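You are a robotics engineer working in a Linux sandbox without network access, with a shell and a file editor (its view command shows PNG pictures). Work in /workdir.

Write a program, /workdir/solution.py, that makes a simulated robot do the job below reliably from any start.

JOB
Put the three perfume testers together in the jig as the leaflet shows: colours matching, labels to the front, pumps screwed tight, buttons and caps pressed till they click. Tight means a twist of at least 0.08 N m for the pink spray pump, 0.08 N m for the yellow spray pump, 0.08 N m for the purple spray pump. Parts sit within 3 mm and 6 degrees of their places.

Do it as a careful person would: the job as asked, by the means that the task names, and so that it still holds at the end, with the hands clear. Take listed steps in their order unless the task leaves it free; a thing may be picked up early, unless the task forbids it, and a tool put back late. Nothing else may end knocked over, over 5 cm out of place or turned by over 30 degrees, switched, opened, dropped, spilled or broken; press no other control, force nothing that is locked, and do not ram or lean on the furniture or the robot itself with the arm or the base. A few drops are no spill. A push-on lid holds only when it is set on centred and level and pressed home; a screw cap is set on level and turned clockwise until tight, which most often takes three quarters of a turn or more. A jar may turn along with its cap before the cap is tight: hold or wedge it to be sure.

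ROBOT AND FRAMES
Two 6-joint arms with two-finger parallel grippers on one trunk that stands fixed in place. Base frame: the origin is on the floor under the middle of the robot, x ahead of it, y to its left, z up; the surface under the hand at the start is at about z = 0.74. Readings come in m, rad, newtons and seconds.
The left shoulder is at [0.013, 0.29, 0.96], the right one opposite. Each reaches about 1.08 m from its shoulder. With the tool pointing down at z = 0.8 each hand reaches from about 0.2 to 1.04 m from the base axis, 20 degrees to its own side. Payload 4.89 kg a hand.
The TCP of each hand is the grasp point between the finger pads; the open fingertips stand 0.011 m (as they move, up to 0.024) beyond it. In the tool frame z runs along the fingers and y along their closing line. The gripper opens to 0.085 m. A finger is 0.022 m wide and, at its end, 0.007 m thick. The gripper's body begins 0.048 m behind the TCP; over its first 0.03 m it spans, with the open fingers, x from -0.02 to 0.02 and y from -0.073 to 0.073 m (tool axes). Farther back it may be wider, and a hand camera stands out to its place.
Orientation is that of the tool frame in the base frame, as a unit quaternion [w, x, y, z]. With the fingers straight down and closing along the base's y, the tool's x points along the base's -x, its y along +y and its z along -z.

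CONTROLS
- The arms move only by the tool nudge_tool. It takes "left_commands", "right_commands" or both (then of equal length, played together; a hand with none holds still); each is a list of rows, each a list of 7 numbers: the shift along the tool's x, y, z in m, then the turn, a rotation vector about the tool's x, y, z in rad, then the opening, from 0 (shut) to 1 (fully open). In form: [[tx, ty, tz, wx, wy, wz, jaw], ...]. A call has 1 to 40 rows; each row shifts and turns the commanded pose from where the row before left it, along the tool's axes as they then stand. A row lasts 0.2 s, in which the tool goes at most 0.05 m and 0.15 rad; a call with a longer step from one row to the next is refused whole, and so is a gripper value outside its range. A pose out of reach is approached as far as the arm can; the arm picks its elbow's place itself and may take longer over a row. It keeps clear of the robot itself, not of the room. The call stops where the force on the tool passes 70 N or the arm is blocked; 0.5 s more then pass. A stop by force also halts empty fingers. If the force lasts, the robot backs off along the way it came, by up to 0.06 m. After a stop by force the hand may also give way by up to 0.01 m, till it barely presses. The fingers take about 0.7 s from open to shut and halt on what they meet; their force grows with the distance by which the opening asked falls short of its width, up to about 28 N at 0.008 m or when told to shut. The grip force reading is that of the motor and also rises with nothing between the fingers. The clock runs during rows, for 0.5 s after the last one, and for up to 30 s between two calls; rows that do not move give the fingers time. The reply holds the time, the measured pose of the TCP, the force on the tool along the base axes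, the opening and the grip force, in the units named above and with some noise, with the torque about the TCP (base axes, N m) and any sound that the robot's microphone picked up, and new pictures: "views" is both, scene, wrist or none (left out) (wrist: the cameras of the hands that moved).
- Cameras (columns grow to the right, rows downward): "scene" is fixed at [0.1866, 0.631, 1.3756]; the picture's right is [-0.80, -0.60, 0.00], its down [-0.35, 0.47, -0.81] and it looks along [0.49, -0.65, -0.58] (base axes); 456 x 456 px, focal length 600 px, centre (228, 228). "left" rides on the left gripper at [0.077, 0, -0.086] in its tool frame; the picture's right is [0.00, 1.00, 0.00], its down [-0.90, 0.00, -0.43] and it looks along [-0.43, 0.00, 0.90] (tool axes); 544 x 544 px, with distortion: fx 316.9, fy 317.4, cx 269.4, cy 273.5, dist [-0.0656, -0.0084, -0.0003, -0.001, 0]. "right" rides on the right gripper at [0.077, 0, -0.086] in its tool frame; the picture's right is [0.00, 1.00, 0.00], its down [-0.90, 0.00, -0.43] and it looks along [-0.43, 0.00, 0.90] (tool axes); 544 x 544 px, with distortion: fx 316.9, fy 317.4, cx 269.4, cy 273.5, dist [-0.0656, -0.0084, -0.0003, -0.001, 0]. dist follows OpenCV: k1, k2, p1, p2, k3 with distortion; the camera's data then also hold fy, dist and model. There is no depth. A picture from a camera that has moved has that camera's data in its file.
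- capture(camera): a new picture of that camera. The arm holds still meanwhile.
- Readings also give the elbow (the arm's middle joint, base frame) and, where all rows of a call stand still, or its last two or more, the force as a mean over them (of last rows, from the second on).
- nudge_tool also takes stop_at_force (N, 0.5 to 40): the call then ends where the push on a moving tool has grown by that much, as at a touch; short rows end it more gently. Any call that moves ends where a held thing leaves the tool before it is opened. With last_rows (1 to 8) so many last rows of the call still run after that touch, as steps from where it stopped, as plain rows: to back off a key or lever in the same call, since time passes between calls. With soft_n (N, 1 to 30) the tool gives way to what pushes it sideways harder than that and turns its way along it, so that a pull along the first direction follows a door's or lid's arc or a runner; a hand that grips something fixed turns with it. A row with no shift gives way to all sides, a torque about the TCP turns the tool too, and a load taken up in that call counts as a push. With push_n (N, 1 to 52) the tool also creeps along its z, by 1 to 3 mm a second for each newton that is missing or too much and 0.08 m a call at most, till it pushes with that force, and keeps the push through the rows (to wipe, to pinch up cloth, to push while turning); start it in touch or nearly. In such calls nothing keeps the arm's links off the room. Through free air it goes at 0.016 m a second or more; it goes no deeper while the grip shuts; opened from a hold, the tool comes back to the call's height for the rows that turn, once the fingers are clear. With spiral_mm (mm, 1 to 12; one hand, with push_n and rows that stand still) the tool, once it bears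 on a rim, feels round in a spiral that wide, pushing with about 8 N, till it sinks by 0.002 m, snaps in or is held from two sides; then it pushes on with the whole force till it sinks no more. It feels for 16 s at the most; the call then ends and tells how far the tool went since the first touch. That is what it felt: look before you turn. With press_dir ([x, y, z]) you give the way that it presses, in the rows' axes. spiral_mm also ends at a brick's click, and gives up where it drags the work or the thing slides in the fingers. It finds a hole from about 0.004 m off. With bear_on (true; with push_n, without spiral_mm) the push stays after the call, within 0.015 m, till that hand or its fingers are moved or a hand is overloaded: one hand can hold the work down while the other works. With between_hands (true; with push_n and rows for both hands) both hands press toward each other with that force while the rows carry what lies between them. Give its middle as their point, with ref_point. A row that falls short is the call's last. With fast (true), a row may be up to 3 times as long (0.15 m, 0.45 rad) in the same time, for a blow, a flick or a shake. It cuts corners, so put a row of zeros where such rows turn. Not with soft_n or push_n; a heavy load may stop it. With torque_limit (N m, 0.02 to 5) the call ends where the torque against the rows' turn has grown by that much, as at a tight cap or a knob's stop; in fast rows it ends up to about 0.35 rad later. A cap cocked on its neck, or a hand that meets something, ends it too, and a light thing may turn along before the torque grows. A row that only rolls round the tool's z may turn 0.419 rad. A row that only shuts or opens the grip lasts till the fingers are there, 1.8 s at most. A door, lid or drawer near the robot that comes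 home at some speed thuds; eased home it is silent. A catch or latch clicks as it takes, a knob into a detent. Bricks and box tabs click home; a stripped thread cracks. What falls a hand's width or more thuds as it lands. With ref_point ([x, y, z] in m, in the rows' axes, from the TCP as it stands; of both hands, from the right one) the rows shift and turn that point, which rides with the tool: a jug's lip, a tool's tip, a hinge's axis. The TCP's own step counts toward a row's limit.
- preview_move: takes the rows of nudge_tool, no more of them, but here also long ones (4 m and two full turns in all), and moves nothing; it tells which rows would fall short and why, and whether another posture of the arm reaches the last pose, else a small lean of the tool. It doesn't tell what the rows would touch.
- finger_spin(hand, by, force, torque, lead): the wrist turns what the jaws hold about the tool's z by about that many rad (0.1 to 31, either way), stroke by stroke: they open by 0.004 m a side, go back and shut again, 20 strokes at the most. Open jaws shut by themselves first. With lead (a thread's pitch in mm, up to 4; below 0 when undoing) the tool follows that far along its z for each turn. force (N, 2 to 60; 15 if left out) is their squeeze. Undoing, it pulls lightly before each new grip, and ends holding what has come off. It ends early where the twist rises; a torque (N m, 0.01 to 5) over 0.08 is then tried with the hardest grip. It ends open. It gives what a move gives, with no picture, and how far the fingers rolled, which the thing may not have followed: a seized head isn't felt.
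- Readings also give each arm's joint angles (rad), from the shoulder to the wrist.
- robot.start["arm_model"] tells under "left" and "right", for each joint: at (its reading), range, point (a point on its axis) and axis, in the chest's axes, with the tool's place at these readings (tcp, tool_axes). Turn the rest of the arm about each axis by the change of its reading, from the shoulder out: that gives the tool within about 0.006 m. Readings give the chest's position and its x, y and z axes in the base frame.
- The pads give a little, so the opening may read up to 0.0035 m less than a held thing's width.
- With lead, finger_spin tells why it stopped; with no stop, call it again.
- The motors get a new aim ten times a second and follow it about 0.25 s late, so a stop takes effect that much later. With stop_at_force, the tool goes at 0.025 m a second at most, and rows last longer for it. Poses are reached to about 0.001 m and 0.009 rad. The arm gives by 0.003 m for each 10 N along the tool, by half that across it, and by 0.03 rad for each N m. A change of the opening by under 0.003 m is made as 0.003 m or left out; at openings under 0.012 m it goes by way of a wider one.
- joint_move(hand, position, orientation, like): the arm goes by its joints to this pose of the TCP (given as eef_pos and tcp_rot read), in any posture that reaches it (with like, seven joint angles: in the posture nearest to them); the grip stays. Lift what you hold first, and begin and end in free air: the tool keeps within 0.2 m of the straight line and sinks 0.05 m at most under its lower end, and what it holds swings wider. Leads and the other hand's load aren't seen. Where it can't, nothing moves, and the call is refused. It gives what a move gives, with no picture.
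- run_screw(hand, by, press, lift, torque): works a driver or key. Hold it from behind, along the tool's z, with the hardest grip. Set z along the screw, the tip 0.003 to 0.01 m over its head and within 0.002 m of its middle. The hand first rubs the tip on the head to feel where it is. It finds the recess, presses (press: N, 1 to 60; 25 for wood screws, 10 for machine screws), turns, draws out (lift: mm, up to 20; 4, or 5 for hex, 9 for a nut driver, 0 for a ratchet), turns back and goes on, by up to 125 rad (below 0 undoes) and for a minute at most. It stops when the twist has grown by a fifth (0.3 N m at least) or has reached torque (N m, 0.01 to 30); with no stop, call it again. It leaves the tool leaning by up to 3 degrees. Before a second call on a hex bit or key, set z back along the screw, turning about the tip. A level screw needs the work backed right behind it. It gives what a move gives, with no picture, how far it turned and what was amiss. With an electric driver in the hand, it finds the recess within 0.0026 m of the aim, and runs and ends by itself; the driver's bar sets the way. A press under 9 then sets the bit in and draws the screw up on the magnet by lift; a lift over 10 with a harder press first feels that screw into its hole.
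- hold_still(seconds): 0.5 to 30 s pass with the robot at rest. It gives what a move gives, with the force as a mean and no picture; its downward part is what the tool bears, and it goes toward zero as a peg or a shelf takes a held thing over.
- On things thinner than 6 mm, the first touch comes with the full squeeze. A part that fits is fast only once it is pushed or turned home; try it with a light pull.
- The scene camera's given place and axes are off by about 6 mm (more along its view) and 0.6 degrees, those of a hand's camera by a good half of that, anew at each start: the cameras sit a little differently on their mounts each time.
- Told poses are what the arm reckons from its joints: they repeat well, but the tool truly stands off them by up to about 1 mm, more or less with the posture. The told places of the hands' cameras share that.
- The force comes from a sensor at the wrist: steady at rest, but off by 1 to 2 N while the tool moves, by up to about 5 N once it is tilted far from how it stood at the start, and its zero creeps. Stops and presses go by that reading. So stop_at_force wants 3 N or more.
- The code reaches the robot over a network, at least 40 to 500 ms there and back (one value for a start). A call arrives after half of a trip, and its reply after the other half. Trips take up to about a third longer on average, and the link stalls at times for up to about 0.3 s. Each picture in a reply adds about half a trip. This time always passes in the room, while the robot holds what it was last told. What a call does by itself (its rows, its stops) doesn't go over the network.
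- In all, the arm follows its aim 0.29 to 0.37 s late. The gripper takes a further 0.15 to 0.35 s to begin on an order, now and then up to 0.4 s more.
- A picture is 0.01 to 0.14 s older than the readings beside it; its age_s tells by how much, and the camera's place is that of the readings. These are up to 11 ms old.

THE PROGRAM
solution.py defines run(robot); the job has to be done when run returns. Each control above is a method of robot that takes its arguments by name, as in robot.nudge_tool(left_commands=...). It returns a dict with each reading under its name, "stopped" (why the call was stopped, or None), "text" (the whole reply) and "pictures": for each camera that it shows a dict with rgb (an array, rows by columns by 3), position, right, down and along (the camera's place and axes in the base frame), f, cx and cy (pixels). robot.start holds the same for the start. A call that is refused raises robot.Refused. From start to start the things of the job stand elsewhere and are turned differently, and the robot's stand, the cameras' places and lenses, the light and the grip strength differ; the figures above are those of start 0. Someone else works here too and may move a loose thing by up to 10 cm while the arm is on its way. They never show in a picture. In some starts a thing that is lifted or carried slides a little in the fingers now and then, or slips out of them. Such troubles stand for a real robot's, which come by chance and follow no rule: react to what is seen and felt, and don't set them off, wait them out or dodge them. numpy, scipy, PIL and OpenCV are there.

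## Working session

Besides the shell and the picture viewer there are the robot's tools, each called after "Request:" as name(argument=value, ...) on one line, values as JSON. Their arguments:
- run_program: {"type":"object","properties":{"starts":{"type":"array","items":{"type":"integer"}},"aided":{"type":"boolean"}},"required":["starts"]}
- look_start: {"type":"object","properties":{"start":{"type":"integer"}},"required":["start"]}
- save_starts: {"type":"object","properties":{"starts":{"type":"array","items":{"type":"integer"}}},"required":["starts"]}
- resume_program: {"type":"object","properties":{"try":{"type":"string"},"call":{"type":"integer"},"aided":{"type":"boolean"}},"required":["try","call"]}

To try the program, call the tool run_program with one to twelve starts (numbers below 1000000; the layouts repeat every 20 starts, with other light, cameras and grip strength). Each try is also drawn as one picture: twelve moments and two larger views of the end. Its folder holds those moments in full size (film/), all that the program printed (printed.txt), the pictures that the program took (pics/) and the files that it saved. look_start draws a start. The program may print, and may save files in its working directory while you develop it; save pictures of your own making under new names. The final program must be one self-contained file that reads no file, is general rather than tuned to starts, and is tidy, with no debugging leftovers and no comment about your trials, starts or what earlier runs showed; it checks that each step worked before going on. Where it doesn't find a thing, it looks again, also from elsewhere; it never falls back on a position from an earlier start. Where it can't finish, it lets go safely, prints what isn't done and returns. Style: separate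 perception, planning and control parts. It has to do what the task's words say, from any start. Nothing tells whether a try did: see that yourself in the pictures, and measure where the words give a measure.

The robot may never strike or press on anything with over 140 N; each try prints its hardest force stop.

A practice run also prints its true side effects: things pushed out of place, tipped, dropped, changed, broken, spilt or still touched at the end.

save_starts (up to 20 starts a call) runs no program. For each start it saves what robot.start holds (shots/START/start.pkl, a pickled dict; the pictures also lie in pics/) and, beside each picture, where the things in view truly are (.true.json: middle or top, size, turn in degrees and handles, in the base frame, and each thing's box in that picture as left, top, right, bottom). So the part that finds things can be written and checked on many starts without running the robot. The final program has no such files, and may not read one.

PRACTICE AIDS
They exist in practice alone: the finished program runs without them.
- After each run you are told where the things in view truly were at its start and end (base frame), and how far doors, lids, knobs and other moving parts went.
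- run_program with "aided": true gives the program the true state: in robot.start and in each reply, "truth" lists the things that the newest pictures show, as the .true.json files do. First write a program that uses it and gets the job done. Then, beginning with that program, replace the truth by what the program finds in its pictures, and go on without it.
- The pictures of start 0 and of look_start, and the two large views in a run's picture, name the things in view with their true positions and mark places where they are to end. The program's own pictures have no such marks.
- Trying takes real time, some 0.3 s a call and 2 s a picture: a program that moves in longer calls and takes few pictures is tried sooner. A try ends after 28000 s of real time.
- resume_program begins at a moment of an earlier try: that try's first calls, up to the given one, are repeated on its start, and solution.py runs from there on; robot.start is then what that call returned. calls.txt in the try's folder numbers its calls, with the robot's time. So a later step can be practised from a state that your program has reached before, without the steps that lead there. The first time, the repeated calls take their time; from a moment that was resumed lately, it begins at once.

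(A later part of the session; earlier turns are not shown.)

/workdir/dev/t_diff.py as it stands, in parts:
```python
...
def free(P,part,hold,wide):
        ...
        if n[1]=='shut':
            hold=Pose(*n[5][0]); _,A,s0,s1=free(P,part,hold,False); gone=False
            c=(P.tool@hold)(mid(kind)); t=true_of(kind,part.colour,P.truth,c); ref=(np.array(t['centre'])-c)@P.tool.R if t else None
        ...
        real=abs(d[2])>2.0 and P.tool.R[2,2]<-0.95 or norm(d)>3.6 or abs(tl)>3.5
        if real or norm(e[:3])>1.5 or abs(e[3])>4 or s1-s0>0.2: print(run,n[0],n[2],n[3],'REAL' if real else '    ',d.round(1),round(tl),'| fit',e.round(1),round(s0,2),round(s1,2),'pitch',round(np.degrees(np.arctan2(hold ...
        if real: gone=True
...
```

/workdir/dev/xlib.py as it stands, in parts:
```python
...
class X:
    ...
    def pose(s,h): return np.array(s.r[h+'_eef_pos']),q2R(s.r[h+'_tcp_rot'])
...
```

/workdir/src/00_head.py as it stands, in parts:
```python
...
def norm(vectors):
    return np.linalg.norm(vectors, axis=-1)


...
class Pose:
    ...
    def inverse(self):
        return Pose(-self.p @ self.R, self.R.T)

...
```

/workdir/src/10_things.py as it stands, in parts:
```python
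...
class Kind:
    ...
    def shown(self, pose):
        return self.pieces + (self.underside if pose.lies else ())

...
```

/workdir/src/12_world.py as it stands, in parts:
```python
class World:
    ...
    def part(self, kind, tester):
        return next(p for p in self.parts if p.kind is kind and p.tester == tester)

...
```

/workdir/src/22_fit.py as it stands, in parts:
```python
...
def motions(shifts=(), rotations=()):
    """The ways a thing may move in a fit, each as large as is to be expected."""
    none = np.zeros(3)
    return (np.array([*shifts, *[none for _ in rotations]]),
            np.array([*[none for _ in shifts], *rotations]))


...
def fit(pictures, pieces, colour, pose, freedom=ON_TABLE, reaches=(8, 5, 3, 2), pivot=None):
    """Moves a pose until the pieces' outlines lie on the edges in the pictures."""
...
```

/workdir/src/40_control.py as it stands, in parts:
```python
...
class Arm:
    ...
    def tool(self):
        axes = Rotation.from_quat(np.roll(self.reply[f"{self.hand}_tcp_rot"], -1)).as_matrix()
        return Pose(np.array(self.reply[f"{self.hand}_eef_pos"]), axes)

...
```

View /workdir/v/a.png

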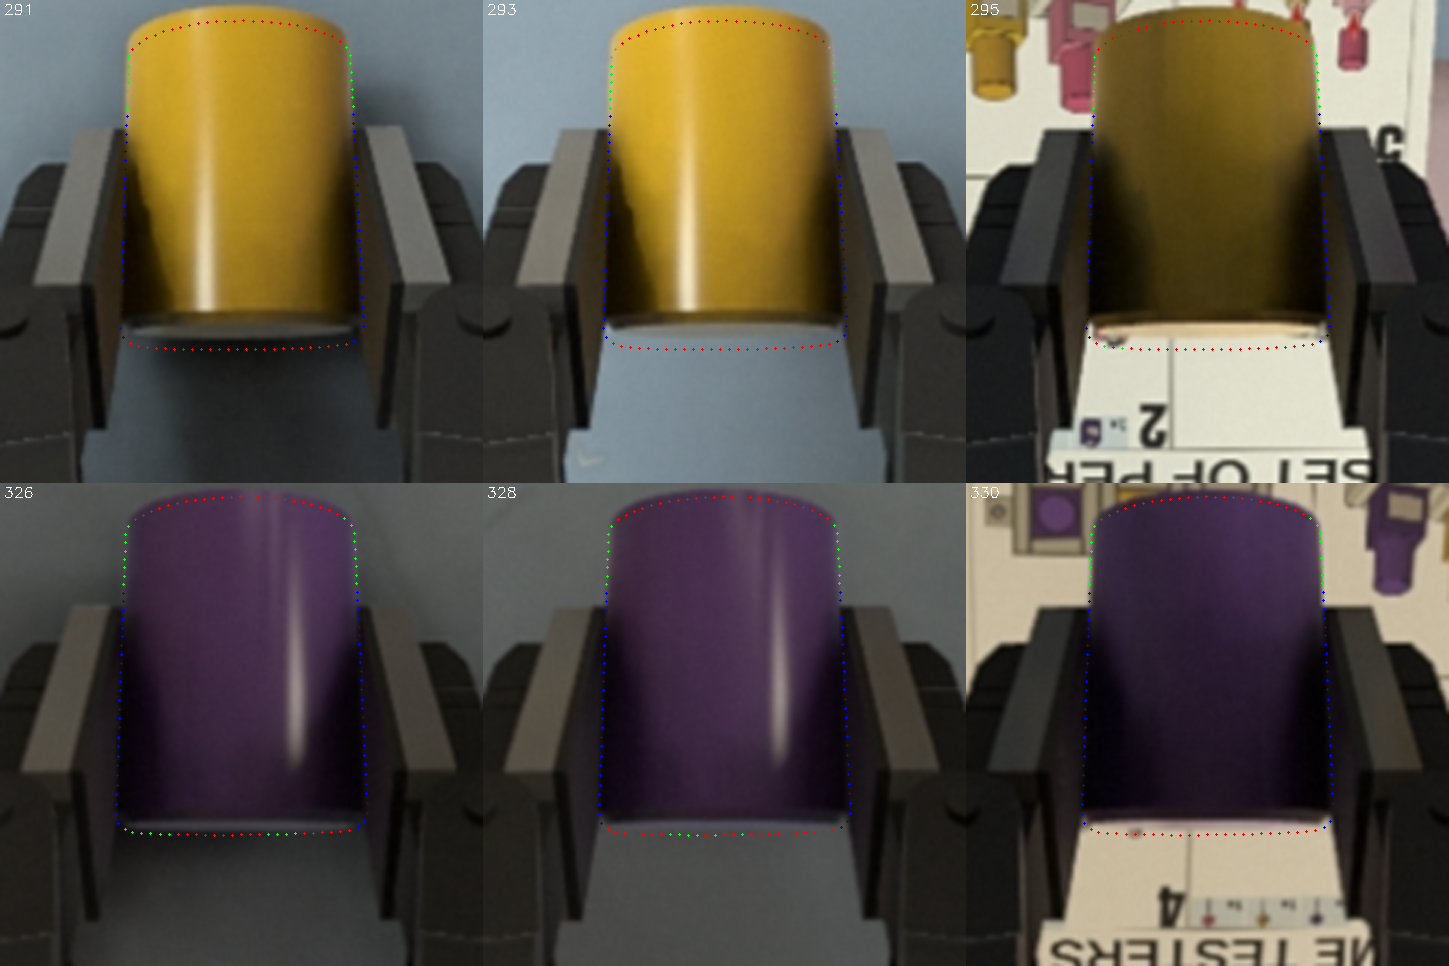

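```bash
cd /workdir && python3 - <<'EOF'
s=open('dev/t_diff.py').read()
s=s.replace("_,A,s0,s1=free(P,part,hold,False); gone=False","""gone=False; pose=P.tool@hold
            A=P.tool.inverse()@fit([P],kind.shown(pose),part.tones,pose,motions([0.001*P.tool.R[:,1],0.002*pose.axis],[0.01*pose.axis]),(6,3,2)); s0,s1=free(P,part,A,True)[2:]""")
s=s.replace("if real or norm(e[:3])>1.5 or abs(e[3])>4 or s1-s0>0.2:","if real or s1-s0>0.17:")
open('dev/t_diff.py','w').write(s)
EOF
(python3 dev/t_diff.py $(ls runs | grep '^012') > v/o1.txt 2>&1 &  python3 dev/t_diff.py $(ls runs | grep '^011') > v/o2.txt 2>&1; wait); cat v/o1.txt v/o2.txt
```

```text
012_start1 62 bottle pink      [ 1.6 -1.1 -0. ] 0 | fit [-0.8  0.   0.2 -0.5] 0.58 0.78 pitch 0
012_start1 339 cap purple      [ 0.2 -0.2  0.1] 0 | fit [-1.1  0.1  1.6 -1.3] 0.73 0.92 pitch -55
012_start13 152 bottle yellow      [-0.6  1.3  0. ] -3 | fit [-0.1 -0.  -1.   2.9] 0.47 0.9 pitch 0
012_start13 210 bottle yellow REAL [-2.   0.1 -1.5] -9 | fit [-1.2  0.3 -2.8  9.8] 0.25 0.88 pitch 0
012_start14 268 cap pink      [-3.1  0.  -0.1] 0 | fit [-0.1 -0.1  1.   3.7] 0.55 0.88 pitch -45
012_start14 293 cap yellow      [-0.5  0.1  0.5] 0 | fit [-0.5  0.   1.9  2.8] 0.62 0.91 pitch -45
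012_start14 295 cap yellow      [-2.7 -0.2  0.8] 0 | fit [-0.3 -0.   1.5  3.8] 0.63 0.91 pitch -45
012_start14 313 cap yellow      [-2.2 -0.4  0.5] 0 | fit [-0.3 -0.   1.6  3.9] 0.62 0.91 pitch -45
012_start15 366 button yellow REAL [-0.2  0.7 -1. ] -42 | fit [-1.1  0.5 -0.3 10.2] 0.23 0.68 pitch 0
012_start15 548 button yellow REAL [1.2 0.1 0.4] -45 | fit [-1.1  0.1 -5.1 18.6] 0.0 0.42 pitch -1
012_start18 61 bottle pink      [-0.   0.3 -0.5] 0 | fit [-2.  -0.1  1.6 -0.4] 0.68 0.88 pitch 0
012_start18 95 bottle yellow      [-0.5  0.6  0.1] 0 | fit [-0.5 -0.   1.  -0.1] 0.62 0.83 pitch 0
012_start2 121 bottle purple REAL [1.2 0.1 2.9] 0 | fit [-1.3  0.1  4.  -0.1] 0.22 0.62 pitch 0
012_start5 301 cap yellow      [ 0.  -0.2  0.6] 0 | fit [-0.6  0.   1.6  1.1] 0.69 0.92 pitch -45
012_start5 303 cap yellow      [-2.2 -0.   1.3] 0 | fit [-0.3  0.   0.9  2.3] 0.61 0.86 pitch -45
012_start5 328 cap purple      [-0.1  0.2  0.2] 0 | fit [-0.7  0.1  1.8  0.7] 0.68 0.89 pitch -45
012_start5 330 cap purple      [-2.1  0.4  0.8] 0 | fit [-0.6  0.   1.6  1.1] 0.63 0.89 pitch -45
012_start5 343 cap purple      [-2.1  0.8  0.7] 0 | fit [-0.5  0.   1.3  1.7] 0.63 0.89 pitch -45
('bottle', False, 'A-hold') 37 mean [-0.01  0.09  0.03 -0.    0.74  0.76] sd [0.03 0.3  0.38 0.   0.11 0.11]
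('bottle', False, 'B-A') 70 mean [-0.65 -0.01  0.57 -0.04  0.73  0.78] sd [0.73 0.04 0.85 1.65 0.12 0.1 ]
('button', False, 'A-hold') 35 mean [ 0.    0.   -0.01  0.    0.63  0.68] sd [0.   0.4  0.47 0.   0.19 0.15]
('button', False, 'B-A') 65 mean [ 0.28 -0.09 -0.04 -3.22  0.75  0.77] sd [0.7  0.08 0.98 4.77 0.09 0.09]
('cap', False, 'A-hold') 16 mean [ 0.    0.03  0.27 -0.    0.91  0.91] sd [0.   0.17 0.25 0.   0.   0.  ]
('cap', False, 'B-A') 33 mean [ 0.18 -0.01 -0.05 -0.89  0.9   0.91] sd [0.63 0.03 0.53 1.24 0.03 0.02]
('cap', True, 'A-hold') 12 mean [ 0.56  0.12  0.56 -0.    0.84  0.89] sd [0.54 0.3  0.52 0.   0.05 0.03]
('cap', True, 'B-A') 26 mean [-0.19  0.    0.64  0.99  0.79  0.9 ] sd [0.38 0.06 0.81 1.65 0.12 0.03]
('pump', False, 'A-hold') 33 mean [-0.   -0.14  0.05  0.    0.92  0.94] sd [0.   0.38 0.27 0.   0.03 0.02]
('pump', False, 'B-A') 66 mean [-0.45 -0.01  0.55  1.7   0.88  0.91] sd [0.31 0.03 0.43 1.54 0.05 0.04]
011_start10 102 bottle pink REAL [-0.2 -0.3  2.4] 0 | fit [-0.8 -0.   3.  -0.5] 0.42 0.89 pitch 0
011_start10 148 bottle purple      [-0.5 -0.1 -0.2] 0 | fit [ 1.8  0.1 -1.7 -0.6] 0.61 0.84 pitch 25
011_start10 306 cap pink      [-0.5 -0.2  0.4] 0 | fit [ 1.3 -0.1 -1.1  0.2] 0.64 0.92 pitch -45
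011_start10 308 cap pink      [-3.5 -0.2  0.4] -1 | fit [ 1.1 -0.1 -0.9  0.5] 0.7 0.92 pitch -45
011_start10 363 cap purple      [-1.2 -0.2 -0.2] 0 | fit [-1.2  0.1  2.5  3.2] 0.64 0.89 pitch -40
011_start10 365 cap purple      [-2.8 -0.2  0. ] 0 | fit [-0.9  0.   2.   4.3] 0.62 0.9 pitch -40
011_start10 371 cap purple      [-2.4  0.2  0.2] 0 | fit [-1.   0.   1.5  3.4] 0.65 0.9 pitch -40
011_start11 89 bottle yellow REAL [ 1.3 -0.1  3.3] 0 | fit [-0.5  0.   4.4 -0.1] 0.25 0.78 pitch 0
011_start11 152 bottle purple REAL [-0.9  0.   4.6] -1 | fit [-0.7  0.   5.3  0.8] 0.3 0.74 pitch 0
011_start11 243 pump purple REAL [ 0.   0.1 -3. ] 0 | fit [-0.2 -0.  -2.4  1. ] 0.4 0.91 pitch 0
011_start12 165 pump yellow REAL [-0.2  0.1 -2.9] 0 | fit [-0.3 -0.  -2.6  0.8] 0.32 0.91 pitch 0
011_start12 316 cap yellow REAL [-1.9 -0.2  2.6] -15 | fit [-3.1  0.   3.1 14.3] 0.29 0.92 pitch -45
011_start3 299 cap yellow      [1.  0.1 0.7] 0 | fit [-0.7 -0.1  1.6 -0.1] 0.75 0.92 pitch -44
011_start3 301 cap yellow      [-0.3 -2.   0.1] 0 | fit [-0.7 -0.1  1.5  0.1] 0.73 0.92 pitch -44
011_start4 64 bottle pink REAL [-1.3 -0.5  2.9] 1 | fit [ 0.2 -0.1  2.7 -0.4] 0.41 0.79 pitch 0
011_start5 225 button yellow      [-0.8  0.1 -0.1] 0 | fit [-0.7 -0.   1.7 -1.5] 0.58 0.81 pitch 0
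011_start5 299 cap yellow      [-0.1  0.2  0.4] 0 | fit [-0.9  0.   1.8  1.7] 0.67 0.91 pitch -45
011_start5 301 cap yellow      [-2.5  0.5  1.4] 0 | fit [-0.5  0.   1.   3.1] 0.61 0.88 pitch -45
011_start5 323 cap purple      [-0.5  0.2  0.4] 0 | fit [-0.9  0.   2.4  1. ] 0.65 0.89 pitch -45
011_start5 325 cap purple      [-2.2 -0.1  2.2] 0 | fit [-0.7  0.   2.1  0.9] 0.63 0.88 pitch -45
011_start8 82 bottle yellow      [1.  0.5 0.7] 0 | fit [-0.7 -0.   1.1 -0.2] 0.64 0.85 pitch 0
011_start8 87 bottle yellow      [ 0.5 -0.1  0.7] 0 | fit [-0.7 -0.   1.1 -0.2] 0.65 0.86 pitch 0
011_start8 302 cap yellow      [-0.2 -0.4  0.1] 0 | fit [-0.8 -0.   1.6  1.5] 0.65 0.92 pitch -45
011_start8 304 cap yellow      [-2.5 -0.3 -0.2] 0 | fit [-0.9 -0.   1.9  1.8] 0.64 0.91 pitch -45
011_start9 68 bottle pink REAL [-0.9  3.8 -1. ] 0 | fit [ 0.4 -0.  -0.4 -0.2] 0.8 0.81 pitch 0
011_start9 324 cap pink      [ 0.4 -0.3  0.1] 0 | fit [-0.5 -0.   1.5  2.4] 0.63 0.91 pitch -45
011_start9 332 cap pink      [-1.4  0.2  0.4] 0 | fit [-0.8  0.1  1.8  2. ] 0.72 0.9 pitch -45
('bottle', False, 'A-hold') 38 mean [-0.04  0.08 -0.15  0.    0.75  0.77] sd [0.2  0.27 0.55 0.   0.11 0.09]
('bottle', False, 'B-A') 81 mean [-0.31 -0.    0.31  0.01  0.77  0.79] sd [0.7  0.04 0.85 1.52 0.1  0.09]
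('button', False, 'A-hold') 30 mean [-0.    0.2  -0.24 -0.    0.71  0.74] sd [0.   0.33 0.31 0.   0.15 0.15]
('button', False, 'B-A') 61 mean [ 0.35 -0.05 -0.2  -2.18  0.77  0.8 ] sd [0.67 0.09 0.79 5.23 0.09 0.08]
('cap', False, 'A-hold') 7 mean [ 0.   -0.07  0.44  0.    0.91  0.91] sd [0.   0.14 0.25 0.   0.01 0.01]
('cap', False, 'B-A') 15 mean [-0.37 -0.01  0.26  1.22  0.91  0.91] sd [0.9  0.02 0.79 1.64 0.01 0.01]
('cap', True, 'A-hold') 25 mean [0.69 0.07 0.7  0.   0.82 0.89] sd [0.58 0.22 0.43 0.   0.11 0.03]
('cap', True, 'B-A') 57 mean [-0.17 -0.    0.45  0.48  0.83  0.9 ] sd [0.53 0.06 0.96 1.42 0.11 0.03]
('pump', False, 'A-hold') 30 mean [ 0.    0.13  0.08 -0.    0.92  0.94] sd [0.   0.33 0.28 0.   0.03 0.01]
('pump', False, 'B-A') 57 mean [-0.13 -0.    0.15  1.23  0.89  0.92] sd [0.26 0.01 0.33 1.4  0.05 0.04]
```

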